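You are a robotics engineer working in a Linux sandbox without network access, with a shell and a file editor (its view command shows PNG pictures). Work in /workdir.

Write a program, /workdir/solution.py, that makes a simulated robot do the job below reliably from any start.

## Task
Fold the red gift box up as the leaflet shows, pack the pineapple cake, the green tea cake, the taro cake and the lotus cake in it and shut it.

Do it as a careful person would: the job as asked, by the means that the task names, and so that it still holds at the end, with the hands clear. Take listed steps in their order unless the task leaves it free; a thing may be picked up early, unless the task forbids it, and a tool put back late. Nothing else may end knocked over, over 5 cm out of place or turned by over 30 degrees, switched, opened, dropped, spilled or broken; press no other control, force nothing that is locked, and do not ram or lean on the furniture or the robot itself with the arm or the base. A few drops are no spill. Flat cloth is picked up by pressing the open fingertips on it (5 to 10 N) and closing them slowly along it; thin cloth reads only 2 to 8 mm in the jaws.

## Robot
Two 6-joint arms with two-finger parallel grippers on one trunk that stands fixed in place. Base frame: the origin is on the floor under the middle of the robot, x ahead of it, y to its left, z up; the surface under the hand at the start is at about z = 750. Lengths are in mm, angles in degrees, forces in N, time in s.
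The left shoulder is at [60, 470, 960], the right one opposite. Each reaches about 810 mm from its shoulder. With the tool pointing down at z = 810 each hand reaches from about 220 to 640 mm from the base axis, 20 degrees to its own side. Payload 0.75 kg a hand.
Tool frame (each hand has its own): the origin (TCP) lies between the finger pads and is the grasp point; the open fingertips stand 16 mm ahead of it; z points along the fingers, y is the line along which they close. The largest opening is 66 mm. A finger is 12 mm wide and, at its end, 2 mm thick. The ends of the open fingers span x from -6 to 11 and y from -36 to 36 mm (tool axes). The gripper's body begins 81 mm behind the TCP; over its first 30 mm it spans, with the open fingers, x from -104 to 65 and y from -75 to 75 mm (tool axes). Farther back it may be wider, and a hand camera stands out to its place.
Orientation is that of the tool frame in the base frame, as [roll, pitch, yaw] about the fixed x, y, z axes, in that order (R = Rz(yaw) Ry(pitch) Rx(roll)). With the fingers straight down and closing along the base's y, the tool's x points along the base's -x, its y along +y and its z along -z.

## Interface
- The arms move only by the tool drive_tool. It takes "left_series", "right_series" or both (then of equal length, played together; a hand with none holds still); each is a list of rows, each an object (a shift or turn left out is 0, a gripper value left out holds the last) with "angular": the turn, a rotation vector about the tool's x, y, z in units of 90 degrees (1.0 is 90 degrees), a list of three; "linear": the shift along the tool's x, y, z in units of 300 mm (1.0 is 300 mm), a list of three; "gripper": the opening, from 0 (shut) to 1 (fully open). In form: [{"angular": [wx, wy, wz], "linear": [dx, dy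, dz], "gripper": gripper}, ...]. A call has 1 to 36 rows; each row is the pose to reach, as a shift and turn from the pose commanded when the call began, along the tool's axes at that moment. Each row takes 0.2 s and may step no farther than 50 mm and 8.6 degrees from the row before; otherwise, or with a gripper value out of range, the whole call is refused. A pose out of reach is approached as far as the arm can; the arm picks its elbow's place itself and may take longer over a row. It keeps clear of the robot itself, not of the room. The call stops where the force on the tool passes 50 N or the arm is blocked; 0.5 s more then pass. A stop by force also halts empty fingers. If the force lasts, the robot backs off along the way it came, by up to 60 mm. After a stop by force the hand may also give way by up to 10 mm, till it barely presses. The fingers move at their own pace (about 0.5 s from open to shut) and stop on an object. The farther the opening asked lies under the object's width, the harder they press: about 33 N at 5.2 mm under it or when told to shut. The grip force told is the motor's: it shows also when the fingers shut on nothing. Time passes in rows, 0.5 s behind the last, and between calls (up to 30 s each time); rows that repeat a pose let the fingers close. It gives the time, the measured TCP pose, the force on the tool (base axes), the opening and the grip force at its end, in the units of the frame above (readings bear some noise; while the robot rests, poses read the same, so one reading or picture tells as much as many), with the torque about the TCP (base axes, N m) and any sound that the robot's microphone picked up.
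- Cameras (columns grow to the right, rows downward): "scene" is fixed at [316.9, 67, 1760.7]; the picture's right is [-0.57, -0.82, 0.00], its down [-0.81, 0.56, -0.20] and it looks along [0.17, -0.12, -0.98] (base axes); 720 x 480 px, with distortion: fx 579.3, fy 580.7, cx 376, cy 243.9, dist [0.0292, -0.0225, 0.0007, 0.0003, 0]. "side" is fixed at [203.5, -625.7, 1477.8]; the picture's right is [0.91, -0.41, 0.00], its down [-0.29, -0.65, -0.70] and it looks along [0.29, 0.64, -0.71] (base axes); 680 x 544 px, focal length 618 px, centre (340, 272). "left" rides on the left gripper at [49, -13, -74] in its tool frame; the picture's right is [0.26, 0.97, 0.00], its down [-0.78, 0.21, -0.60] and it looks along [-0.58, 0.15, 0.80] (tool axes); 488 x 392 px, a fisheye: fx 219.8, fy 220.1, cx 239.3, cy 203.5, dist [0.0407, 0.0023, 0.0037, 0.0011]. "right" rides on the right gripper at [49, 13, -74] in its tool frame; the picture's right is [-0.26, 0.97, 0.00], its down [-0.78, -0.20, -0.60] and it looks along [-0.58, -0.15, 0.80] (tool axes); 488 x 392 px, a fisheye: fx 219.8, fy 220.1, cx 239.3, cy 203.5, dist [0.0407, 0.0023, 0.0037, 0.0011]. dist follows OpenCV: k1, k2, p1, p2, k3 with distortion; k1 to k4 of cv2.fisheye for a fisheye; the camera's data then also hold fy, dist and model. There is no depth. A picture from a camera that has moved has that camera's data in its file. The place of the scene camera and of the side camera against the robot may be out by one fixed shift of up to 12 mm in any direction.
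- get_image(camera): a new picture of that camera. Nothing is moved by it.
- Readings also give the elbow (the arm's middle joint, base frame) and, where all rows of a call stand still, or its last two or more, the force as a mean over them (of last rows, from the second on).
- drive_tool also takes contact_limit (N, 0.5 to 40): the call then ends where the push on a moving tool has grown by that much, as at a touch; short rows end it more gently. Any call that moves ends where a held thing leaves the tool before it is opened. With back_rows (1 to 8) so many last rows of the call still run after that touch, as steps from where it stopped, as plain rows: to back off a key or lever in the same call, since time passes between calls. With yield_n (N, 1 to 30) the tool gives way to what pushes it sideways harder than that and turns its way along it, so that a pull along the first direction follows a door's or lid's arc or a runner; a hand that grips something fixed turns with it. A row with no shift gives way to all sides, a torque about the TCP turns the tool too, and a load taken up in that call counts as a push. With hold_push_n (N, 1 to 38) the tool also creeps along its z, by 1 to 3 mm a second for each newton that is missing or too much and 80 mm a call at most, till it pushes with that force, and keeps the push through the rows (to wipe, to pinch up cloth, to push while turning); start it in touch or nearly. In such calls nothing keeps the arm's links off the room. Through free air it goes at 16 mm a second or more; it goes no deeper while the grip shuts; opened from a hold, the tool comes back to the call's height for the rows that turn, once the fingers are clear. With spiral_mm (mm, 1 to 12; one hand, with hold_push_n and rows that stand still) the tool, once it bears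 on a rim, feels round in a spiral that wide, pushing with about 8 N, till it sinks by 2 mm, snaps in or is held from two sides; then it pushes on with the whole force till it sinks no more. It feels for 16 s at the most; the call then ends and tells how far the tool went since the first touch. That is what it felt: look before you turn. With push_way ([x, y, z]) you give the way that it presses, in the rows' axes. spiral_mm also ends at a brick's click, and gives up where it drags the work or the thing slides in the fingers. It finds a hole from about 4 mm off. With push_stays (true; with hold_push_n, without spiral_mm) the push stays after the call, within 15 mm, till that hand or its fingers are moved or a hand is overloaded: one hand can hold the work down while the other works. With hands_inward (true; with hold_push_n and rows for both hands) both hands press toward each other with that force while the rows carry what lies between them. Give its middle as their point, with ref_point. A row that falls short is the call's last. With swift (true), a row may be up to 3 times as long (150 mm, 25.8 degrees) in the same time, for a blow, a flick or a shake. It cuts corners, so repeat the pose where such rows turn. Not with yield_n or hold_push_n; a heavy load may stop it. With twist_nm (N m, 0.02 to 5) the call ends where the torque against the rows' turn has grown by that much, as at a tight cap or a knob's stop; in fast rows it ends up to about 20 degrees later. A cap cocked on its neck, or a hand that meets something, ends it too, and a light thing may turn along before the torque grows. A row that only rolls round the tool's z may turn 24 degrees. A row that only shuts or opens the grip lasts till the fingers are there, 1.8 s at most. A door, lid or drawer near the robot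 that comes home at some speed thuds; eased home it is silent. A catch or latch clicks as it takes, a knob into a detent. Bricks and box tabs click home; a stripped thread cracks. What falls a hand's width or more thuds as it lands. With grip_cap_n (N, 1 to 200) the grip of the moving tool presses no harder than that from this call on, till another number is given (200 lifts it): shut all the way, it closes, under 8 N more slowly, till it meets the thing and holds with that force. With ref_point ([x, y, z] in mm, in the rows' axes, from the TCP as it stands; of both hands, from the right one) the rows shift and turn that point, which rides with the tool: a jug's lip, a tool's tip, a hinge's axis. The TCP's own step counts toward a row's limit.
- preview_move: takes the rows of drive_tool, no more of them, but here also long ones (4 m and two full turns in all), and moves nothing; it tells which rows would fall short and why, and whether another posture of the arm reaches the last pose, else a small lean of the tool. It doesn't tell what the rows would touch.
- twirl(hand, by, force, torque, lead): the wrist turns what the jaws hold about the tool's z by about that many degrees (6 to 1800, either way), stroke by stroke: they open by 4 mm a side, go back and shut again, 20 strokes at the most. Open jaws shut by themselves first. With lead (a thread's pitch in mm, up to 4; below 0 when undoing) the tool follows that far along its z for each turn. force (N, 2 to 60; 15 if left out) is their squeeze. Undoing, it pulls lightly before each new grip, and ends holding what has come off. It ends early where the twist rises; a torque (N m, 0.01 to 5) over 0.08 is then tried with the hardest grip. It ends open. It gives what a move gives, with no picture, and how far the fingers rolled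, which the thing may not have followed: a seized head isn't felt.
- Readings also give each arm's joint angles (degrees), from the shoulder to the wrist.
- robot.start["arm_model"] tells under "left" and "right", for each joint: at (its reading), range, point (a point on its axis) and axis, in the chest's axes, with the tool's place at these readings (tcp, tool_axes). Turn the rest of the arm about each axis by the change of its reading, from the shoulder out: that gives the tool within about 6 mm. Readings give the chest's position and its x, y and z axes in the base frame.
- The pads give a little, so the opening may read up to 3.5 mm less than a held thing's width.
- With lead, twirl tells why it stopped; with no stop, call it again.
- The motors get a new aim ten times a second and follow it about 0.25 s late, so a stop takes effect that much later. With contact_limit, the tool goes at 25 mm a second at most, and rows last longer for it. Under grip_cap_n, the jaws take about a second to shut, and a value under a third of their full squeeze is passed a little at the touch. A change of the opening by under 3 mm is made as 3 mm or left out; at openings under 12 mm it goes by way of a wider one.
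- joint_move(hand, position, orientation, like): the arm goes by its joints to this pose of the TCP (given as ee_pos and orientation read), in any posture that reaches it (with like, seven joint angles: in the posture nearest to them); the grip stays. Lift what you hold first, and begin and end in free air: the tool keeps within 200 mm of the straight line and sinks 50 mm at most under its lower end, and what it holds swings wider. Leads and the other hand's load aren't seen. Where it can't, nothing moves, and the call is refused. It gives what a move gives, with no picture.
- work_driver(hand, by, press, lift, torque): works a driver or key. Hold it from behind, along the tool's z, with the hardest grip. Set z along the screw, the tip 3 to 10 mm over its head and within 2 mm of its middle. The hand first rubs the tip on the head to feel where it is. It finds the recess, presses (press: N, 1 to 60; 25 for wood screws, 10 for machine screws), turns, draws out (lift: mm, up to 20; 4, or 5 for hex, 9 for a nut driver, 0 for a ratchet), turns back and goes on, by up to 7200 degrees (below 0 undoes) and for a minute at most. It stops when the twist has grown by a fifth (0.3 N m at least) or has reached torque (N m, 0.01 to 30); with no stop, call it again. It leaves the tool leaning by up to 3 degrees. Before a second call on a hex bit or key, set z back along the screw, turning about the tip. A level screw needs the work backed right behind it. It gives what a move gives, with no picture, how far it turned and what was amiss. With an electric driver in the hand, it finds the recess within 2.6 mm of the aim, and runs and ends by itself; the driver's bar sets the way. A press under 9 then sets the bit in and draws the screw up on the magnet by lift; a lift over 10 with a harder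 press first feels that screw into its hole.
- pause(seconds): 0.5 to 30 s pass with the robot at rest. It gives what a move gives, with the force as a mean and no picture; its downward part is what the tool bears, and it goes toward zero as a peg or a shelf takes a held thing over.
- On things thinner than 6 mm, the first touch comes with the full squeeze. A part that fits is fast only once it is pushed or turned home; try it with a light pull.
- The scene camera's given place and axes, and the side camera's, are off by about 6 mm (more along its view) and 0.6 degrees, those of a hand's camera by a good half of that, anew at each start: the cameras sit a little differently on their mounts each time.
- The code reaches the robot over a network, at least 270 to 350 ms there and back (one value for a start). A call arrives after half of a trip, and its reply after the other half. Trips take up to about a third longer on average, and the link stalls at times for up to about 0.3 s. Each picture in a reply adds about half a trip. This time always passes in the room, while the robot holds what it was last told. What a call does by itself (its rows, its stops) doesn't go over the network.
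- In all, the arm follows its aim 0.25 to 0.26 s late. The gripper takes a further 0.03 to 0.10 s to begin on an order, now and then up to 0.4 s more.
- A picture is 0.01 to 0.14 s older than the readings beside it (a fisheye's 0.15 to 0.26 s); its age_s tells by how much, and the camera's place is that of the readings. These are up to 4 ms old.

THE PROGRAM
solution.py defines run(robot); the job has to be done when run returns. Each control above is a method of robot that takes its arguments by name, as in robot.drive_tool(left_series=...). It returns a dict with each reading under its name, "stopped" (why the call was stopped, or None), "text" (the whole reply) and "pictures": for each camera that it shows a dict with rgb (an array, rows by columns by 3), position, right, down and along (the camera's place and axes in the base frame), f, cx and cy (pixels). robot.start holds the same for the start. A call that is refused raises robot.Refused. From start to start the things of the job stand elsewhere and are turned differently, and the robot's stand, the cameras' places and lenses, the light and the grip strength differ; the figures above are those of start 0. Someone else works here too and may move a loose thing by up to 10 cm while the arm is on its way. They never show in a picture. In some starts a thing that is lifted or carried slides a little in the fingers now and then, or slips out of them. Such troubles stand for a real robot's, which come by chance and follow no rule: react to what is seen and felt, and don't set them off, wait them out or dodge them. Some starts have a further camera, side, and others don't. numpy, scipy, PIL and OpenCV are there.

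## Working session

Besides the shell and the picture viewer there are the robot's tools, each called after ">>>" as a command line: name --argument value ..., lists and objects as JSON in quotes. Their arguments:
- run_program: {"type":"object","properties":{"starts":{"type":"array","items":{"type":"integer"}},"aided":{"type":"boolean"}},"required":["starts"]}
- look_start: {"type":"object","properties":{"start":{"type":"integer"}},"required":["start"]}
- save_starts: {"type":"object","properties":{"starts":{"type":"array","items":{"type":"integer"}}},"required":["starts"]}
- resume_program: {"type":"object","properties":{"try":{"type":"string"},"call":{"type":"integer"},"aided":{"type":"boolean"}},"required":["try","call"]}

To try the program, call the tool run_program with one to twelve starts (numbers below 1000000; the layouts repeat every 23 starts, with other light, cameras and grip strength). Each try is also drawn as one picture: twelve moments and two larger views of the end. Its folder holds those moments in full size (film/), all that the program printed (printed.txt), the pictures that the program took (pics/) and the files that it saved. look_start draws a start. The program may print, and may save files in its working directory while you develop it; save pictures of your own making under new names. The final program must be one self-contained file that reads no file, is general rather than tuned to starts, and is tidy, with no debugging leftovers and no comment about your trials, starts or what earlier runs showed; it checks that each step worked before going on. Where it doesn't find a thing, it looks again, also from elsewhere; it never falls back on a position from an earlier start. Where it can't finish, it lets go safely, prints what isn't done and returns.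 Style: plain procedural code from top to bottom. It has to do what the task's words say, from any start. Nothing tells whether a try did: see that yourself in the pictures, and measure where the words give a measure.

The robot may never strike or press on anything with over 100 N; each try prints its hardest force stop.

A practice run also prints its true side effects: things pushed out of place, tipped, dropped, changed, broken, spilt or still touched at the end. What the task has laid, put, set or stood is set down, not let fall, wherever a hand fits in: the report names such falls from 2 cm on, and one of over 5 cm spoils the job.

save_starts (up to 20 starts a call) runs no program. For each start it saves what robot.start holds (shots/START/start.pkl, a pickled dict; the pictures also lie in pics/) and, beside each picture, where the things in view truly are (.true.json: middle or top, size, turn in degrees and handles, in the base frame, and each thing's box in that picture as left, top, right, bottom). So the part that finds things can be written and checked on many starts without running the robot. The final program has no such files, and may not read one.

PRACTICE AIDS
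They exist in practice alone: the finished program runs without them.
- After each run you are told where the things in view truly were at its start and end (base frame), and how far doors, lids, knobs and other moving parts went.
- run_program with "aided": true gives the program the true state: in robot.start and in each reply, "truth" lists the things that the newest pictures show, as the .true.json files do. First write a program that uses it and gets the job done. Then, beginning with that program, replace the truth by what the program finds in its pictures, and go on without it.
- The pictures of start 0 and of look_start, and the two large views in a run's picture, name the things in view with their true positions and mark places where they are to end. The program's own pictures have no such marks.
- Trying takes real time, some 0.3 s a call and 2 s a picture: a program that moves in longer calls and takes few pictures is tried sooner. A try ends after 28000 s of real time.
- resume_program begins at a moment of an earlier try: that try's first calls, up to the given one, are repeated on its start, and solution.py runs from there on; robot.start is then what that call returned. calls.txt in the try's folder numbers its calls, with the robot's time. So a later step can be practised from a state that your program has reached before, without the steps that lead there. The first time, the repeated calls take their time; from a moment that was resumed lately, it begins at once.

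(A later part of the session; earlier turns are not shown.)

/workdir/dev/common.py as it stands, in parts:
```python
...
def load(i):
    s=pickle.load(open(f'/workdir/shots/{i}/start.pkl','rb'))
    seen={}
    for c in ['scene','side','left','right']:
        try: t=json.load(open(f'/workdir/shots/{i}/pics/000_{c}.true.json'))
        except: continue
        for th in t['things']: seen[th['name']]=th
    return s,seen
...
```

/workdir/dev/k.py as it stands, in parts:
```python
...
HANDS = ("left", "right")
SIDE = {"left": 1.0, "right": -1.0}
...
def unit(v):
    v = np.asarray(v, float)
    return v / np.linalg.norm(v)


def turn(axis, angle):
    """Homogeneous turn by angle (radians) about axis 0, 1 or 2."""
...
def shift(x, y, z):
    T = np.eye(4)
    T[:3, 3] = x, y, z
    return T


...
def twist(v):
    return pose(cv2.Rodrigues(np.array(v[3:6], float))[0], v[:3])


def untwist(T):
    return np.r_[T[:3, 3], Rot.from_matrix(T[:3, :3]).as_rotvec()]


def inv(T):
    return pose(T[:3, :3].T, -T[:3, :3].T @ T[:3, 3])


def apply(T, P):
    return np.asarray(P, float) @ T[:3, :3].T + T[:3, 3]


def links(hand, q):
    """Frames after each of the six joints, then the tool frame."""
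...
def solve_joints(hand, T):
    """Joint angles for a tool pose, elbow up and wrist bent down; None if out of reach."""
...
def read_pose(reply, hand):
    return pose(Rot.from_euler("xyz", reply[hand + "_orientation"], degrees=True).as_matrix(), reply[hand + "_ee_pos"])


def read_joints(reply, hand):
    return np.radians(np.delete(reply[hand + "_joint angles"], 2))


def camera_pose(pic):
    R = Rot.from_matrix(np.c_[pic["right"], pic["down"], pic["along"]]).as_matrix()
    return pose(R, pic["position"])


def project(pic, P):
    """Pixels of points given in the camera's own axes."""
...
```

```bash
cd /workdir; cat > dev/b.py <<'E'


# ---------------------------------------------------------------- the box

def mirrored(half):
    return half + [(-u, v) for u, v in half[::-1]]


def make_panels():
    """name -> (parent, axis of the crease, its sense, its place, outline in the flat blank)."""
    notch = [(11 * np.sin(a), -107 + 11 * np.cos(a)) for a in np.radians([10, 30, 50, 70, 90])]
    panels = {
        "floor": (None, 0, 0, 0, mirrored([(88.3, -54), (88.3, 54)])),
        "front": ("floor", 0, -1, -54, mirrored(notch + [(85, -107), (85, -54)])),
        "back": ("floor", 0, 1, 54, mirrored([(85, 54), (85, 107)])),
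        "lid": ("back", 0, 1, 107, mirrored([(77, 107), (77, 211.4)])),
        "tuck": ("lid", 0, 1, 211.4, mirrored([(71.5, 211.4), (71.5, 238), (69.5, 246), (65, 252.5), (58, 256.7), (50, 258)])),
    }
    ear = [(85, 56), (131, 57), (135, 61), (135, 88.5), (110, 103), (85, 104.5)]
    wing = [(77, 108.5), (89, 113), (99, 121), (110, 135), (120.5, 154), (120.5, 189.5), (77, 204.5)]
    for s, n in ((1, "+"), (-1, "-")):
        for name, parent, at, outline in (
                ("outer", "floor", 88.3, [(88.3, -54), (141.3, -54), (141.3, 54), (88.3, 54)]),
                ("top", "outer" + n, 141.3, [(141.3, -50.5), (148.1, -50.5), (148.1, 50.5), (141.3, 50.5)]),
                ("inner", "top" + n, 148.1, [(148.1, -50.5), (199.5, -47.5), (199.5, 47.5), (148.1, 50.5)]),
                ("fear", "front", 85, [(u, -v) for u, v in ear[::-1]]),
                ("bear", "back", 85, ear),
                ("wing", "lid", 77, wing)):
            panels[name + n] = (parent, 1, -s, s * at, [(s * u, v) for u, v in outline[::s]])
    return panels


PANELS = make_panels()
CARD = 3.0


def panel_frames(folds):
    """Where each panel of the flat blank lies in the box's frame, for fold angles in degrees."""
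    frames = {}
    for name, (parent, axis, sense, at, _) in PANELS.items():
        if parent is None:
            frames[name] = np.eye(4)
            continue
        p = np.array([at * axis, at * (1 - axis), CARD / 2])
        frames[name] = frames[parent] @ shift(*p) @ turn(axis, sense * np.radians(folds.get(name, 0))) @ shift(*-p)
    return frames


def make_rims():
    """name -> points along the panel's outline and the outward direction at each."""
    rims = {}
    for name, panel in PANELS.items():
        corners = np.array(panel[4], float)
        points, normals, dense = [], [], []
        for a, b in zip(corners, np.roll(corners, -1, 0)):
            n = max(1, int(np.linalg.norm(b - a) / 5))
            d = unit(b - a)
            points += [np.r_[a + (b - a) * (i + 0.5) / n, 0] for i in range(n)]
            dense += [np.r_[a + (b - a) * i / n, 0] for i in range(n)]
            normals += [[d[1], -d[0], 0]] * n
        rims[name] = np.array(points), np.array(normals), np.array(dense)
    return rims


RIMS = make_rims()


def silhouette(pic, view, folds):
    """Rim points of the model that lie on its outline in the picture: panel, point, pixel, outward direction."""
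    frames = panel_frames(folds)
    h, w = pic["rgb"].shape[:2]
    mask = np.zeros((h, w), np.uint8)
    names, points, pixels, normals = [], [], [], []
    for name, (P, N, dense) in RIMS.items():
        T = view @ frames[name]
        for z in (0, CARD / 2, CARD):
            cv2.fillPoly(mask, [np.round(project(pic, apply(T, dense + [0, 0, z])) * 8).astype(np.int32)], 1, shift=3)
        low, high = project(pic, apply(T, P)), project(pic, apply(T, P + [0, 0, CARD]))
        along = project(pic, apply(T, P + np.cross([0, 0, 1], N))) - low
        n = np.c_[along[:, 1], -along[:, 0]] / (np.linalg.norm(along, axis=1)[:, None] + 1e-9)
        n *= np.sign(np.sum(n * (project(pic, apply(T, P + N)) - low), 1))[:, None]
        upper = np.sum((high - low) * n, 1) > 0
        names += [name] * len(P)
        points.append(P + np.outer(upper, [0, 0, CARD]))
        pixels.append(np.where(upper[:, None], high, low))
        normals.append(n)
    names, points, pixels, normals = np.array(names), np.vstack(points), np.vstack(pixels), np.vstack(normals)
    keep = np.all((pixels > 6) & (pixels < [w - 7, h - 7]), 1)
    for step in (2, 4):
        at = np.clip(np.round(pixels + step * normals).astype(int), 0, [w - 1, h - 1])
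        keep &= mask[at[:, 1], at[:, 0]] == 0
    return names[keep], points[keep], pixels[keep], normals[keep], mask


def redness(pic):
    """How much of each pixel is red card (0 to 1), and its brightness against the table's."""
    if "red" not in pic:
        rgb = cv2.GaussianBlur(pic["rgb"].astype(np.float32), (0, 0), 0.7)
        low = rgb.min(2)
        pale = rgb[(low > 0.55 * rgb.max(2)) & (low > 0.7 * np.percentile(low, 98))]
        rgb /= np.median(pale, 0) if len(pale) > 50 else 160.0
        rest = np.maximum(rgb[..., 1], 0.5 * (rgb[..., 1] + rgb[..., 2]))
        pic["even"] = rgb
        pic["red"] = (rgb[..., 0] - rest) / (rgb[..., 0] + rest + 0.15)
    return pic["red"], pic["even"]


def find_edges(pic, pixels, normals, reach):
    """For each outline point, how far outward the card really ends; NaN where that isn't seen."""
    red, even = redness(pic)
    steps = np.arange(-reach - 3, reach + 3.01, 0.5)
    at = (pixels[:, None] + steps[None, :, None] * normals[:, None]).astype(np.float32)
    r = cv2.remap(red, at[..., 0], at[..., 1], cv2.INTER_LINEAR)
    g = cv2.remap(even[..., 1], at[..., 0], at[..., 1], cv2.INTER_LINEAR)
    slope = g[:, 7:-5] - g[:, 5:-7]
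    good = (r[:, 1:-11] > 0.2) & (r[:, 11:-1] < 0.14) & (g[:, 11:-1] > 0.55) & (slope > 0.04)
    good &= (slope >= g[:, 8:-4] - g[:, 6:-6]) & (slope >= g[:, 6:-6] - g[:, 4:-8])
    best = np.argmin(np.where(good, np.abs(steps[6:-6]) - 10 * slope, 1e3), 1)
    rows = np.arange(len(pixels))
    a, b, c = (g[rows, best + 7 + k] - g[rows, best + 5 + k] for k in (-1, 0, 1))
    fine = 0.25 * (a - c) / np.minimum(a - 2 * b + c, -1e-6)
    return np.where(good[rows, best], steps[6:-6][best] + np.clip(fine, -0.5, 0.5), np.nan)
E
cat > dev/an1.py <<'E'
import pickle,sys
exec(open('/workdir/dev/k.py').read()); exec(open('/workdir/dev/b.py').read())
def fit6(pic,view,folds={}):
    for reach in (30,25,18,12,8,5,3,3):
        names,P,px,n,_=silhouette(pic,view,folds)
        d=find_edges(pic,px,n,reach); ok=np.isfinite(d)
        if ok.sum()<20: return view,None,None
        names,P,px,n,d=names[ok],P[ok],px[ok],n[ok],d[ok]
        tgt=px+n*d[:,None]
        for it in range(4):
            f=lambda v:np.sum((project(pic,apply(twist(v)@view,P))-tgt)*n,1)
            r=f(np.zeros(6)); J=np.stack([(f(np.eye(6)[i]*1e-4)-r)/1e-4 for i in range(6)],1)
            w=1/(1+(r/(reach/5))**2)
            H=J.T@(J*w[:,None])+np.diag([.01]*3+[100]*3)
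            view=twist(-np.linalg.solve(H,J.T@(w*r)))@view
    return view,(names,P,px,n,r),np.linalg.inv(H)
if __name__=='__main__':
  out={}
  for run in sys.argv[1:]:
    b,sc,log=pickle.load(open(f'/workdir/runs/{run}/log.pkl','rb'))
    B=shift(b['centre'][0],b['centre'][1],b['centre'][2]-1.5)@turn(2,np.radians(b['yaw']))
    res=[];tiles=[]
    for h,q,r,r2,p in log:
        C=camera_pose(p)
        view,info,cov=fit6(p,inv(C)@B)
        if info is None: continue
        Tr=read_pose(r2,h); mount=inv(Tr)@C
        Tt=B@inv(view)@inv(mount)
        dq=np.degrees(read_joints(r2,h)-q)
        qt=solve_joints(h,Tt)
        if run==sys.argv[1]: print(h[0],np.degrees(q).round(0),dq.round(1),'|',len(info[4]),np.median(abs(info[4])).round(2),(Tt[:3,3]-Tr[:3,3]).round(1),np.degrees(untwist(inv(Tr)@Tt)[3:]).round(1), None if qt is None else np.degrees(qt-read_joints(r2,h)).round(1))
        res.append((h,q,read_joints(r2,h),Tr,mount,view,cov,info,B))
        im=p['rgb'].copy()
        for x in info[2]: cv2.circle(im,tuple(np.round(x).astype(int)),1,(0,255,0),-1)
        tiles.append(im)
    pickle.dump(res,open(f'/workdir/runs/{run}/fit.pkl','wb'))
    cv2.imwrite('/workdir/v/m.png',np.vstack([np.hstack(tiles[i*3:i*3+3]) for i in range(2)])[...,::-1])
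E
python3 - <<'E'
import numpy as np,sys
np.set_printoptions(suppress=True,linewidth=200)
sys.argv=['','004_start21','004_start10']
exec(open('/workdir/dev/an1.py').read())
E
```

```text
l [ 74.  22. 114. -62.  55.  15.] [ 0.   0.6 -0.2  0.3  0.2 -0.1] | 223 0.16 [-4.9 -4.6 -5. ] [-0.5 -2.2  0.6] [ 0.6 -0.1  1.3 -1.7 -2.2  1.8]
l [ 57.  16. 105. -52.  53. -17.] [ 0.2  1.6  1.2 -0.3 -0.1  0.4] | 227 0.14 [-2.5 -6.4 -2.6] [-1.8 -2.1  0.5] [ 0.5 -0.4  1.6 -2.  -2.8  2. ]
l [ 47.  23.  90.  -6.  72. -27.] [ 0.2  0.4  0.6 -0.1 -0.1  0. ] | 201 0.17 [ 0.3 -2.2 -5.1] [-2.1 -1.8  0.3] [ 0.6 -1.   2.7 -1.2 -4.2  0.9]
l [ 43.  55.  46. -14.  86. -72.] [ 0.1  0.9  0.1  0.2  0.2 -0. ] | 214 0.23 [ 2.2 -4.2 -4.7] [-3.   0.2  0.3] [ 0.5 -1.5  3.7 -1.  -4.9  0.9]
l [ 56.  18. 109. -58.  37. -77.] [-0.2  1.9 -0.2  0.3  0.1 -0.2] | 185 0.14 [ -4.9 -12.   -1.8] [-2.9 -0.1  0.8] [ 0.7  0.1  0.4 -1.6 -2.6  1.5]
l [ 68.  31.  88. -41.  64. -56.] [-0.1  0.2  1.  -0.1 -0.5 -0.2] | 230 0.19 [-1.2 -8.8 -3. ] [-2.7 -0.7  0.6] [ 0.5 -0.1  0.9 -1.3 -2.9  0.9]
l [ 52.  17. 113.  24.  30.  10.] [ 0.1  1.8 -0.   0.   0.1 -0.5] | 211 0.26 [-1.5 -2.2 -3.9] [-0.5 -2.3  0.5] [ 1.2 -0.2  1.5 -1.7 -3.7  1.9]
l [50. 38. 85. 44. 46. 86.] [ 0.1  0.5  0.7 -0.3 -0.1 -0.5] | 120 0.31 [-3.8 -5.7 -4.1] [ 1.9 -0.6  0.2] [ 1.3 -0.2  1.1 -0.1 -3.2  0.6]
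l [ 51.  43.  54.  27.  59. 112.] [-0.2  0.7  0.4 -0.1  0.3 -0.1] | 170 0.21 [-5.7 -8.6 -2. ] [2.  0.6 0.5] [ 1.3 -0.8  2.1 -0.5 -3.9  0.4]
l [ 62.  30.  75. -25.  69. -95.] [-0.1  2.2 -0.1  0.3 -0.1  0.2] | 206 0.18 [ -0.8 -10.6  -2.5] [-2.7  1.1  0.5] [ 0.7 -0.   0.8 -1.1 -3.3  0.9]
l [ 46.  33.  81.  -8.  71. -30.] [ 0.3  0.5 -0.  -0.2 -0.4 -0. ] | 192 0.18 [ 0.1 -2.6 -5.2] [-2.3 -1.6  0.3] [ 0.6 -0.8  2.6 -1.2 -4.1  1.1]
l [ 36.  32.  93.  60.  35. 104.] [ 0.1  1.6  0.1 -0.5  0.   0.1] | 198 0.21 [-1.3 -3.3 -2. ] [2.2 0.4 0.5] [ 1.1 -0.5  1.3  0.8 -3.4 -0.6]
l [ 61.   8. 123. -57.  42. -31.] [-0.1  1.4  0.   0.2 -0.   0.4] | 226 0.15 [-4.2 -8.6 -2.4] [-2.1 -1.6  0.6] [ 0.7 -0.1  0.9 -2.  -2.5  2. ]
l [53. 38. 72. 23. 81. 37.] [ 0.2  0.6  0.5 -0.5 -0.2 -0.1] | 204 0.18 [-5.5 -3.  -6.9] [ 0.4 -2.   0.1] [ 1.  -1.1  2.8 -0.5 -3.8  0.4]
l [ 51.  23. 103.  43.  32.  96.] [ 0.2  1.9 -0.   0.3  0.2 -0.7] | 222 0.28 [-2.6 -5.2 -2.5] [2.  0.  0.5] [ 1.4 -0.   0.9  0.2 -3.4  0.3]
l [ 52.  21. 102. -14.  65. -20.] [-0.   1.8  0.4  0.1 -0.2  0.2] | 163 0.2 [ 0.1 -2.1 -6.4] [-1.9 -2.1  0.3] [ 0.5 -0.7  2.4 -1.3 -4.2  1.2]
l [ 47.  20. 110.  -8.  41. -64.] [ 0.2  1.7 -0.2 -0.1  0.6  0.1] | 228 0.24 [ 1.4 -5.7 -3.4] [-3.  -0.5  0.5] [ 0.7 -0.2  1.5 -1.7 -4.2  1.7]
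l [ 38.   8. 121.  17.  34. -26.] [ 0.2  1.6 -0.  -0.3  0.2  0.1] | 213 0.18 [ 1.1 -0.5 -3.3] [-1.9 -1.9  0.5] [ 0.8 -0.4  1.8 -1.3 -4.2  1.1]
l [ 42.  14. 118.  24.  39. -42.] [-0.2  0.4  0.6 -0.3 -0.2  0.2] | 184 0.21 [ 1.9 -0.3 -5.1] [-2.4 -1.4  0.5] [ 0.8 -0.2  1.8 -0.8 -4.3  0.5]
l [ 59.  30.  86. -29.  79. -32.] [-0.2  0.2  0.9  0.3 -0.6  0.1] | 215 0.19 [ 0.5 -3.9 -4.9] [-2.4 -1.5  0.3] [ 0.5 -0.7  2.1 -1.2 -3.5  1.1]
l [ 35.   1. 112.  10.  59. -34.] [ 0.3  1.4  0.  -0.4  0.1  0. ] | 206 0.11 [ 1.6 -0.5 -4.1] [-2.2 -1.7  0.4] [ 0.5 -1.   2.2 -0.9 -3.9  0.6]
l [ 40.  32.  78.  45.  50. 102.] [-0.2  0.7  0.5 -0.1  0.3 -0.1] | 198 0.22 [-3.  -6.1 -1.7] [2.  0.2 0.4] [ 1.3 -0.8  1.7 -0.1 -3.6  0.1]
r [ 59.   8. 130. -67.  20.  21.] [-0.   0.5 -0.4  0.3  0.6 -0.2] | 219 0.14 [ 7.4 -8.5 -3. ] [-0.2  1.3 -0.2] [-1.7  0.2  0.1  0.9 -0.1 -2.2]
r [42. 41. 78. 40. 73. 35.] [ 0.1  0.4  0.7 -0.4 -0.1 -0.2] | 184 0.17 [ 5.6 -2.3  3.1] [-1.4  1.4 -1.2] [-1.3  0.3 -0.4  1.6  1.2 -2.5]
r [  58.   48.   47.  -27.   67. -116.] [-0.2  0.2  1.6  0.3 -0.4  0.3] | 175 0.14 [ 0.2 -8.8 -5.8] [-1.2 -2.8 -1.2] [-1.   0.2 -0.2  2.4  2.  -3. ]
r [ 52.  27.  94.  60.  32. 108.] [ 0.1  1.9  0.2  0.2  0.  -0.5] | 208 0.21 [ 5.2 -6.  -0.3] [ 0.9  0.1 -0.2] [-1.4  0.1  0.1  1.1  1.9 -2.1]
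r [ 49.   2. 119.  10.  43.  14.] [-0.1  1.5 -0.3  0.3  0.2  0. ] | 216 0.16 [ 3.1 -3.2  0.2] [-1.2  1.  -0.4] [-1.6  0.1 -0.2  2.6  0.9 -3.8]
r [ 50.  52.  39.  -2.  95. -75.] [-0.1  0.5  0.6  0.1 -0.1  0.2] | 235 0.22 [-1.9 -3.2  1.2] [-2.2 -2.  -2. ] [-0.9  0.7 -1.5  2.3  2.4 -2.5]
r [ 44.  26.  93.  10.  56. -78.] [ 0.1  1.9 -0.1 -0.4  0.2  0.1] | 227 0.16 [-1.9 -2.5  1.4] [-1.7 -1.9 -0.7] [-1.  -0.  -0.1  2.6  1.6 -3.1]
r [ 41.  10. 102.  11.  57. -80.] [ 0.   1.7  0.  -0.1 -0.2 -0.2] | 241 0.15 [-2.6 -2.1  0.9] [-1.7 -2.  -0.8] [-1.2  0.  -0.   2.7  1.6 -3.4]
r [ 50.  11. 101. -12.  63. -68.] [-0.2  1.   0.6  0.2 -0.  -0.4] | 229 0.18 [-3.3 -4.  -1.7] [-2.2 -1.6 -1. ] [-1.1  0.  -0.   2.7  1.3 -3.2]
r [ 65.  29. 100. -69.  50.   3.] [-0.1  0.4  0.4  0.9  0.2 -0.9] | 213 0.14 [ 4.4 -9.7 -3.2] [-1.9  1.7 -0.9] [-1.   0.2 -0.4  2.2  1.1 -3. ]
r [  57.   34.   74.  -36.   40. -102.] [ 0.3  0.3  1.4 -0.3 -0.2  0.4] | 198 0.13 [  2.2 -10.1  -6.5] [-2.  -1.8 -0.6] [-0.9  0.1 -0.   2.6  1.8 -3.1]
r [ 49.   6. 121.   8.  34. -28.] [ 0.1  1.4 -0.1 -0.4  0.2  0.2] | 180 0.19 [ 2.2 -3.2 -1.3] [-1.8  0.  -0.3] [-1.6  0.3 -0.1  3.6  1.  -4.8]
r [57. 33. 96. 52. 23. 76.] [-0.3  0.3  1.1  0.8  0.1 -1.1] | 164 0.27 [ 6.7 -6.7 -1. ] [ 0.5  0.3 -0. ] [-1.4 -0.   0.2  1.2  1.4 -2.3]
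r [  44.   54.   42.   -7.   82. -110.] [0.2 0.7 0.5 0.2 0.2 0.1] | 191 0.17 [-3.  -4.7  0.1] [-1.1 -2.8 -1.6] [-0.9  0.5 -1.2  2.2  2.6 -2.8]
r [ 40.  45.  48.  21. 105. -14.] [ 0.2  2.5 -0.3 -0.2  0.2 -0.2] | 180 0.17 [ 2.4 -2.7  3. ] [-2.8 -0.1 -2.5] [-1.2  0.4 -0.7  2.4  1.3 -2.8]
r [ 45.  55.  46.  40. 104.  38.] [-0.   1.  -0.  -0.4  0.3  0.1] | 110 0.15 [ 6.3 -3.6  3.9] [-1.3  1.6 -2.3] [-1.2  0.7 -1.3  1.7  1.7 -2.2]
r [ 39.  33. 103.  63.  62.  18.] [ 0.1  2.  -0.1 -0.2 -0.   0.1] | 182 0.22 [ 8.2 -1.1  4. ] [-2.   1.1 -1.1] [-1.3  0.2 -0.3  1.7  1.2 -2.6]
r [ 48.  29.  81.  14.  69. -42.] [-0.2  2.2  0.5 -0.1  0.3  0.3] | 239 0.2 [ 0.4 -1.3  2. ] [-2.5 -1.  -1.2] [-1.1  0.2 -0.4  2.6  1.4 -3.1]
r [57. 24. 90. 11. 55. 62.] [-0.1  2.  -0.2 -0.1  0.6  0. ] | 203 0.2 [ 4.7 -5.3  0.2] [ 0.3  1.3 -0.7] [-1.3  0.  -0.2  1.4  1.2 -2.7]
r [ 49.  28.  93. -24.  47. -78.] [ 0.2  0.4  0.2  0.  -0.1  0.4] | 196 0.18 [-2.1 -6.8 -2.6] [-2.2 -1.4 -0.4] [-0.9 -0.  -0.2  2.7  1.7 -3.1]
r [ 57.  44.  61. -11.  92. -11.] [-0.2  0.4  0.8  0.2 -0.2 -0.3] | 191 0.15 [ 0.7 -3.6 -1.1] [-2.6  0.5 -1.9] [-1.1  0.3 -0.4  2.1  0.9 -2.9]
r [57. 31. 88. 14. 53. 14.] [ 0.1  1.8  0.3 -0.1 -0.1 -0. ] | 185 0.15 [ 4.6 -3.2  1.5] [-1.3  1.2 -0.7] [-1.4  0.3 -0.6  1.9  1.5 -2.9]
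```

View /workdir/v/m.png

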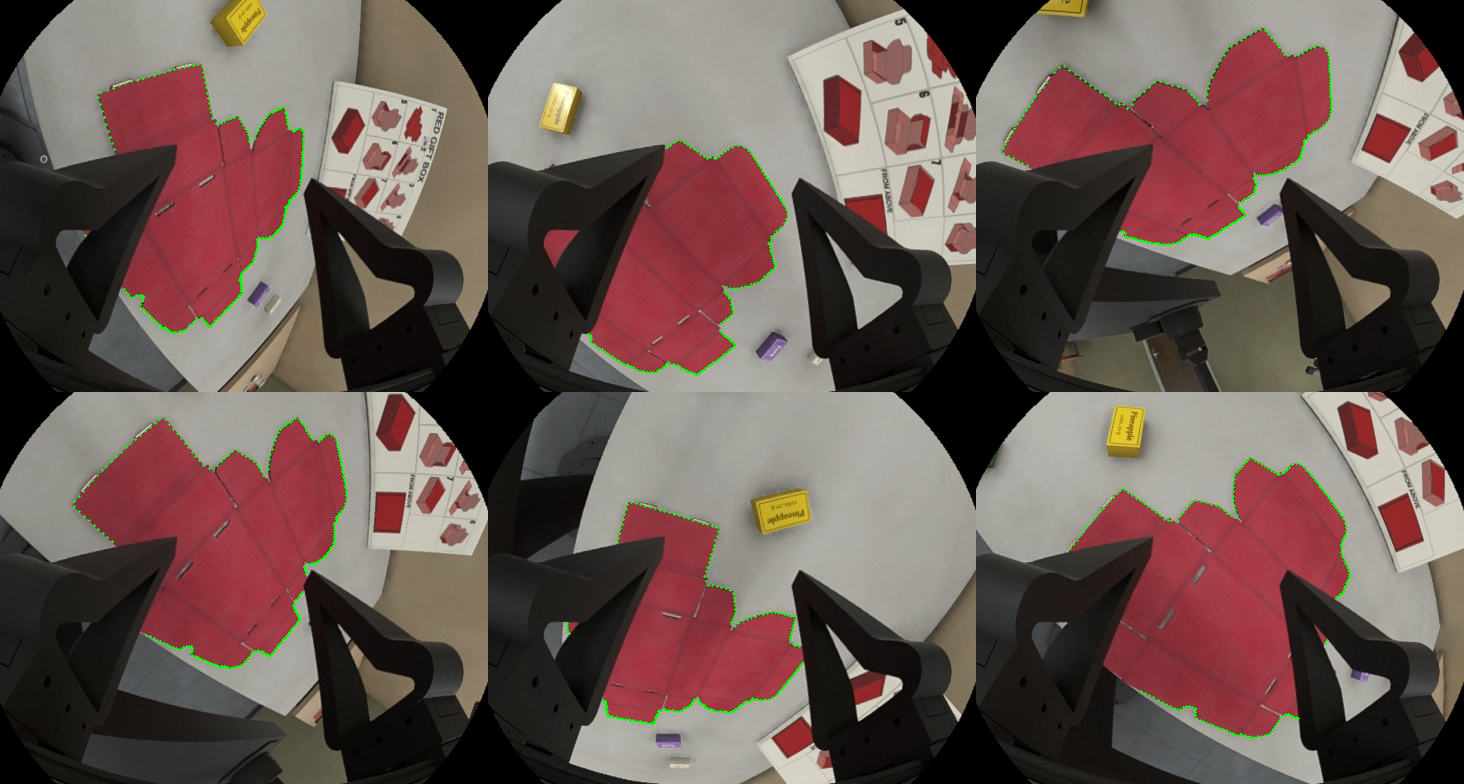

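```bash
cd /workdir; cat > dev/an2.py <<'E'
import pickle,sys
exec(open('/workdir/dev/k.py').read()); exec(open('/workdir/dev/b.py').read())
from scipy.optimize import least_squares
np.set_printoptions(suppress=True,linewidth=200,precision=2)
MASS=[(1,0.7926,[20,0,226]),(2,0.3222,[0,0,106]),(3,0.4148,[0,0,251]),(4,0.1154,[0,0,47]),(5,0.2517,[0,0,110]),(5,0.4216,[-34,0,94]),(5,0.1726,[0,0,145])]
def axes(h,L):
    s=SIDE[h]
    return [L[i][:3,1] if i in(1,2,4) else -s*L[i][:3,2] for i in range(6)]
def grav(h,q):
    L=links(h,q); A=axes(h,L); t=np.zeros(6)
    for k,m,c in MASS:
        p=apply(L[k],c)
        for i in range(k+1): t[i]+=np.cross(p-L[i][:3,3],[0,0,-9.81e-3*m])@A[i]
    return t
if __name__=='__main__':
 for run in sys.argv[1:]:
  res=pickle.load(open(f'/workdir/runs/{run}/fit.pkl','rb'))
  for h in HANDS:
    D=[r for r in res if r[0]==h and np.median(abs(r[7][4]))<0.35]
    G=np.array([grav(h,r[2]) for r in D])
    dq=np.degrees([r[2]-r[1] for r in D])
    k=(dq*G).sum(0)/((G*G).sum(0)+1e-9); fr=dq-G*k
    print(run,h,len(D),'sag deg/Nm',k,'resid',fr.std(0))
    for name,use in (('off+mount+base',[1,0,1,1,0,0]),('+flex',[1,1,1,1,0,0]),('+backlash',[1,1,1,1,1,0]),('+gsign',[1,1,1,1,1,1])):
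        def f(x):
            x=x.reshape(6,6)*np.array(use)[:,None]; o=[]
            for r,g,e in zip(D,G,fr):
                q=r[2]+np.radians(x[0]+x[1]*g+x[4]*np.tanh(e/0.1)+x[5]*np.tanh(g/0.03))
                sc=np.r_[1,1,1,[np.pi/180]*3]
                T=links(h,q)[-1]@twist(x[2]*sc)
                E=untwist(inv(T)@r[8]@twist(x[3]*sc)@inv(r[5])@inv(r[4]))
                o.append(E*np.r_[1,1,1,200,200,200])
            return np.r_[np.ravel(o),(x*np.array([.1,.1,.1,.5,.1,.1])[:,None]).ravel()]
        s=least_squares(f,np.zeros(36),max_nfev=8)
        print(' ',name,s.fun[:-36].reshape(-1,6).std(0))
        if name in('+gsign','+flex'): print('   ',*[x for x,u in zip(s.x.reshape(6,6),use) if u])
E
python3 dev/an2.py 004_start21 004_start10
```

```text
004_start21 left 22 sag deg/Nm [ 0.    0.14  0.08  0.56  0.72 -3.09] resid [0.17 0.71 0.41 0.23 0.24 0.23]
  off+mount+base [0.44 0.42 0.5  0.27 0.32 0.31]
  +flex [0.4  0.43 0.51 0.26 0.31 0.31]
    [ 0.67 -0.05  0.46 -0.28 -2.58  0.06] [ 0.    0.02 -0.03 -0.03 -0.31  0.18] [ 2.89  2.56  3.48 -0.43  0.18 -0.06] [ 2.36  1.61 -0.89 -0.45  0.02 -0.36]
  +backlash [0.42 0.42 0.46 0.26 0.3  0.26]
  +gsign [0.43 0.42 0.46 0.26 0.29 0.26]
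    [ 0.68 -0.    0.27 -0.3  -2.56  0.06] [-0.    0.01 -0.05 -0.03 -0.28 -1.03] [ 2.79  2.54  3.54 -0.44  0.16 -0.05] [ 2.28  1.55 -0.82 -0.44  0.03 -0.38] [-0.02 -0.02  0.01 -0.02 -0.01 -0.01] [-0.   -0.    0.27 -0.   -0.01  0.07]
004_start21 right 22 sag deg/Nm [0.   0.13 0.09 0.67 0.07 1.68] resid [0.16 0.81 0.52 0.29 0.23 0.38]
  off+mount+base [0.48 0.44 0.67 0.38 0.44 0.37]
  +flex [0.46 0.43 0.67 0.38 0.42 0.36]
    [-1.14 -0.19  0.36  1.93  1.48 -1.21] [ 0.    0.   -0.02 -0.09 -0.16  0.43] [-3.23  0.5  -0.73 -0.26 -0.6  -1.21] [ 1.03 -0.68  0.39 -0.14 -0.08 -0.44]
  +backlash [0.47 0.4  0.67 0.37 0.4  0.36]
  +gsign [0.46 0.41 0.67 0.37 0.38 0.35]
    [-1.14 -0.12  0.27  1.94  1.51 -1.21] [-0.    0.01 -0.06 -0.26 -0.01 -0.82] [-3.27  0.48 -0.64 -0.26 -0.6  -1.21] [ 1.16 -0.76  0.39 -0.15 -0.09 -0.45] [-0.02  0.    0.01 -0.02 -0.02 -0.03] [ 0.   -0.12  0.27  0.07 -0.03  0.1 ]
004_start10 left 22 sag deg/Nm [0.   0.13 0.07 0.93 0.03 2.18] resid [0.18 0.81 0.52 0.25 0.27 0.37]
  off+mount+base [0.45 0.37 0.59 0.37 0.48 0.24]
  +flex [0.42 0.36 0.61 0.35 0.47 0.22]
    [ 1.9  -0.32  0.59 -4.58 -1.59  0.48] [-0.    0.01  0.02  0.03 -0.21  0.03] [ 1.9  -1.13 -2.51  0.12 -0.25 -0.48] [-1.63 -0.67  1.27 -0.16  0.06 -0.75]
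  +backlash [0.41 0.34 0.59 0.35 0.47 0.21]
  +gsign [0.42 0.34 0.59 0.36 0.46 0.2 ]
    [ 1.9  -0.19  0.32 -4.58 -1.55  0.48] [ 0.    0.01  0.   -0.04 -0.11 -0.1 ] [ 1.83 -1.11 -2.36  0.12 -0.25 -0.48] [-1.65 -0.68  1.23 -0.16  0.06 -0.74] [-0.02 -0.01 -0.03 -0.01 -0.04 -0.05] [ 0.   -0.19  0.32  0.03 -0.02  0.01]
004_start10 right 22 sag deg/Nm [ 0.    0.11  0.09  0.64  0.4  -1.97] resid [0.17 0.78 0.41 0.23 0.26 0.32]
  off+mount+base [0.55 0.5  0.52 0.41 0.45 0.34]
  +flex [0.55 0.42 0.5  0.43 0.43 0.34]
    [ 1.35 -0.12  0.13 -0.97 -1.96  1.04] [-0.    0.02 -0.08  0.33 -0.09  2.03] [-0.36  1.52  0.74 -0.21 -0.33  1.04] [-2.27  1.95 -0.45  0.11 -0.37  0.48]
  +backlash [0.53 0.41 0.48 0.4  0.46 0.34]
  +gsign [0.52 0.41 0.48 0.4  0.47 0.32]
    [ 1.36 -0.06  0.15 -0.99 -1.95  1.04] [-0.    0.01 -0.11  0.43  0.01 -0.88] [-0.39  1.52  0.74 -0.2  -0.34  1.04] [-2.17  1.87 -0.41  0.13 -0.39  0.49] [ 0.   -0.    0.01 -0.01 -0.05  0.01] [ 0.   -0.06  0.15 -0.04 -0.02  0.14]
```

```bash
cd /workdir; cat > dev/an3.py <<'E'
__name__='x'
exec(open('/workdir/dev/an2.py').read())
acc={}
for run in ('004_start21','004_start10'):
  res=pickle.load(open(f'/workdir/runs/{run}/fit.pkl','rb'))
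  b,sc,log=pickle.load(open(f'/workdir/runs/{run}/log.pkl','rb'))
  pic=log[0][4]
  for h in HANDS:
    D=[r for r in log if r[0]==h]
    Q=np.array([r[1] for r in D]); M=np.array([read_joints(r[3],h) for r in D]); M1=np.array([read_joints(r[2],h) for r in D])
    G=np.array([grav(h,q) for q in M])[1:]
    mv=np.degrees(np.diff(Q,axis=0)); S=np.sign(mv); dq=np.degrees(M-Q)[1:]
    print(run,h,'creep',np.degrees(M-M1).std(0))
    for j in range(6):
        ok=abs(mv[:,j])>2.5
        A=np.c_[np.ones(len(G)),G[:,j],S[:,j],S[:,j]*abs(G[:,j])][ok]
        x=np.linalg.solve(A.T@A+1e-3*np.eye(4),A.T@dq[ok,j]); print('  ',j,np.round(x,3).tolist(),(A@x-dq[ok,j]).std().round(3),'G',G[:,j].min().round(2),G[:,j].max().round(2))
  for r in res:
    names,P,px,n,e=r[7]; view=r[5]
    for nm,p,nn,ee in zip(names,P,n,e):
        C=np.array(PANELS[nm][4]); Pm,N,_=RIMS[nm]; i=np.argmin(np.linalg.norm(Pm[:,:2]-p[:2],axis=1))
        g=(project(pic,apply(view,p+N[i]))-project(pic,apply(view,p)))@nn
        if g>0.7: acc.setdefault((str(nm).strip('+-'),abs(round(N[i][0],2)),round(N[i][1],2)),[]).append(-ee/g)
print([(k[0],float(k[1]),float(k[2]),round(float(np.median(v)),1)) for k,v in sorted(acc.items()) if len(v)>20])
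E
python3 dev/an3.py
```

```text
004_start21 left creep [0.   0.02 0.   0.   0.   0.  ]
   0 [0.029, 0.0, -0.175, 0.0] 0.062 G 0.0 0.0
   1 [-0.289, 0.19, -0.413, -0.047] 0.118 G 5.43 10.23
   2 [0.967, -0.169, -1.593, 0.325] 0.192 G 3.3 4.46
   3 [-0.024, 0.249, -0.066, -0.451] 0.175 G -0.41 0.43
   4 [-0.032, 0.857, -0.166, 0.42] 0.199 G -0.19 0.38
   5 [-0.053, -3.539, -0.075, -1.629] 0.188 G -0.08 0.05
004_start21 right creep [0. 0. 0. 0. 0. 0.]
   0 [-0.022, 0.0, -0.143, 0.0] 0.084 G 0.0 0.0
   1 [-0.165, 0.166, -0.386, -0.055] 0.167 G 5.48 10.31
   2 [-0.863, 0.321, 0.849, -0.33] 0.262 G 2.93 4.42
   3 [0.125, 0.284, 0.026, -0.748] 0.28 G -0.53 0.46
   4 [0.047, 0.088, 0.0, 0.004] 0.205 G -0.4 0.41
   5 [-0.013, 0.669, -0.105, -5.417] 0.268 G -0.1 0.06
004_start10 left creep [0. 0. 0. 0. 0. 0.]
   0 [0.041, 0.0, -0.138, 0.0] 0.108 G 0.0 0.0
   1 [0.004, 0.145, -0.295, -0.066] 0.122 G 5.22 10.41
   2 [-0.904, 0.292, 1.085, -0.382] 0.235 G 3.34 4.46
   3 [-0.043, 0.703, -0.257, 0.587] 0.235 G -0.41 0.4
   4 [0.02, -0.193, -0.085, -0.872] 0.19 G -0.1 0.38
   5 [0.145, 3.936, -0.171, -3.899] 0.22 G -0.08 0.05
004_start10 right creep [0. 0. 0. 0. 0. 0.]
   0 [-0.006, 0.0, -0.163, 0.0] 0.074 G 0.0 0.0
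   1 [0.141, 0.128, -0.304, -0.061] 0.097 G 5.7 10.35
   2 [-1.446, 0.47, 1.018, -0.349] 0.2 G 2.93 4.15
   3 [0.043, 0.415, -0.031, -0.378] 0.204 G -0.53 0.28
   4 [0.012, 0.154, -0.137, -0.066] 0.227 G -0.4 0.41
   5 [-0.098, -0.197, -0.234, -0.307] 0.197 G -0.06 0.06
[('bear', 0.06, 1.0, 0.0), ('bear', 0.5, 0.87, -0.0), ('bear', 0.71, -0.71, -0.4), ('bear', 1.0, -0.0, -0.3), ('fear', 0.06, -1.0, 0.1), ('fear', 0.5, -0.87, 0.1), ('fear', 0.71, 0.71, -0.2), ('fear', 1.0, -0.0, -0.1), ('front', 0.0, -1.0, -0.2), ('front', 0.34, -0.94, 0.1), ('front', 0.64, -0.77, 0.1), ('front', 0.87, -0.5, -0.0), ('front', 0.98, -0.17, 0.0), ('inner', 0.06, -1.0, 0.4), ('inner', 0.06, 1.0, 0.5), ('inner', 1.0, -0.0, -0.2), ('lid', 0.0, 1.0, 0.3), ('lid', 1.0, -0.0, 0.5), ('outer', 0.0, -1.0, 1.2), ('outer', 0.0, 1.0, 1.2), ('outer', 1.0, -0.0, 0.9), ('top', 0.0, -1.0, 0.4), ('top', 0.0, 1.0, 0.4), ('tuck', 0.0, 1.0, -0.1), ('tuck', 0.82, 0.57, 0.0), ('tuck', 0.97, 0.24, 0.4), ('tuck', 1.0, -0.0, 0.5), ('wing', 0.33, 0.95, 0.1), ('wing', 0.35, -0.94, -0.1), ('wing', 0.62, -0.78, 0.1), ('wing', 0.79, -0.62, 0.1), ('wing', 0.88, -0.48, 0.2), ('wing', 1.0, -0.0, 0.1)]
```

```bash
cd /workdir; cat > /tmp/e.py <<'E'
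__name__='x'
exec(open('/workdir/dev/an2.py').read())
for run in ('004_start21','004_start10'):
  b,sc,log=pickle.load(open(f'/workdir/runs/{run}/log.pkl','rb'))
  for h in HANDS:
   for k in (2,3):
    D=[r for r in log if r[0]==h]; tau=[];dq=[];G=[]
    for r in D:
        q=read_joints(r[k],h); L=links(h,q); A=axes(h,L)
        tau.append([np.cross(A[i],(L[6][:3,3]-L[i][:3,3])/1000)@r[k][h+'_contact_force']+A[i]@r[k][h+'_torque'] for i in range(6)])
        dq.append(q-r[1]); G.append(grav(h,q))
    tau,dq,G=map(np.array,(tau,dq,G)); o=[]
    for j in range(6):
        A=np.c_[dq[:,j],G[:,j]]; x=np.linalg.lstsq(A,tau[:,j],rcond=None)[0]; o.append(f'{x[0]:.0f},{x[1]:.2f} ({(A@x-tau[:,j]).std():.2f}/{tau[:,j].std():.2f})')
    print(run,h,k,o)
E
python3 /tmp/e.py
```

```text
004_start21 left 2 ['-20,0.00 (0.40/0.41)', '10,0.02 (0.46/0.48)', '149,-0.16 (0.97/1.44)', '-5,0.34 (0.16/0.18)', '-26,-0.70 (0.90/0.93)', '3,-0.21 (0.04/0.04)']
004_start21 left 3 ['-36,0.00 (0.41/0.43)', '18,-0.01 (0.48/0.53)', '141,-0.14 (0.92/1.37)', '2,0.22 (0.15/0.16)', '-28,-0.75 (0.90/0.93)', '4,-0.19 (0.04/0.05)']
004_start21 right 2 ['10,0.00 (0.53/0.53)', '17,-0.01 (0.57/0.62)', '128,-0.19 (1.05/1.56)', '3,0.20 (0.13/0.15)', '-68,-1.01 (1.16/1.23)', '2,-0.04 (0.03/0.03)']
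004_start21 right 3 ['-1,0.00 (0.58/0.58)', '17,0.00 (0.64/0.70)', '130,-0.18 (1.17/1.66)', '3,0.33 (0.16/0.19)', '-69,-1.15 (1.19/1.27)', '1,-0.42 (0.03/0.04)']
004_start10 left 2 ['-60,0.00 (0.52/0.56)', '7,0.03 (0.48/0.51)', '146,-0.21 (0.87/1.58)', '5,-0.14 (0.13/0.14)', '-128,-0.64 (0.98/1.17)', '1,-0.26 (0.04/0.04)']
004_start10 left 3 ['-42,0.00 (0.46/0.48)', '-1,0.05 (0.40/0.43)', '154,-0.21 (0.89/1.65)', '3,-0.06 (0.15/0.15)', '-121,-0.67 (1.00/1.17)', '1,-0.23 (0.04/0.04)']
004_start10 right 2 ['-1,0.00 (0.59/0.59)', '12,0.01 (0.76/0.79)', '177,-0.23 (0.93/1.58)', '4,0.01 (0.13/0.14)', '-60,-0.11 (1.18/1.23)', '-1,-0.34 (0.03/0.03)']
004_start10 right 3 ['37,0.00 (0.66/0.66)', '18,-0.01 (0.70/0.75)', '173,-0.25 (0.82/1.49)', '6,-0.05 (0.12/0.12)', '-67,-0.10 (1.15/1.20)', '2,-0.00 (0.03/0.03)']
```

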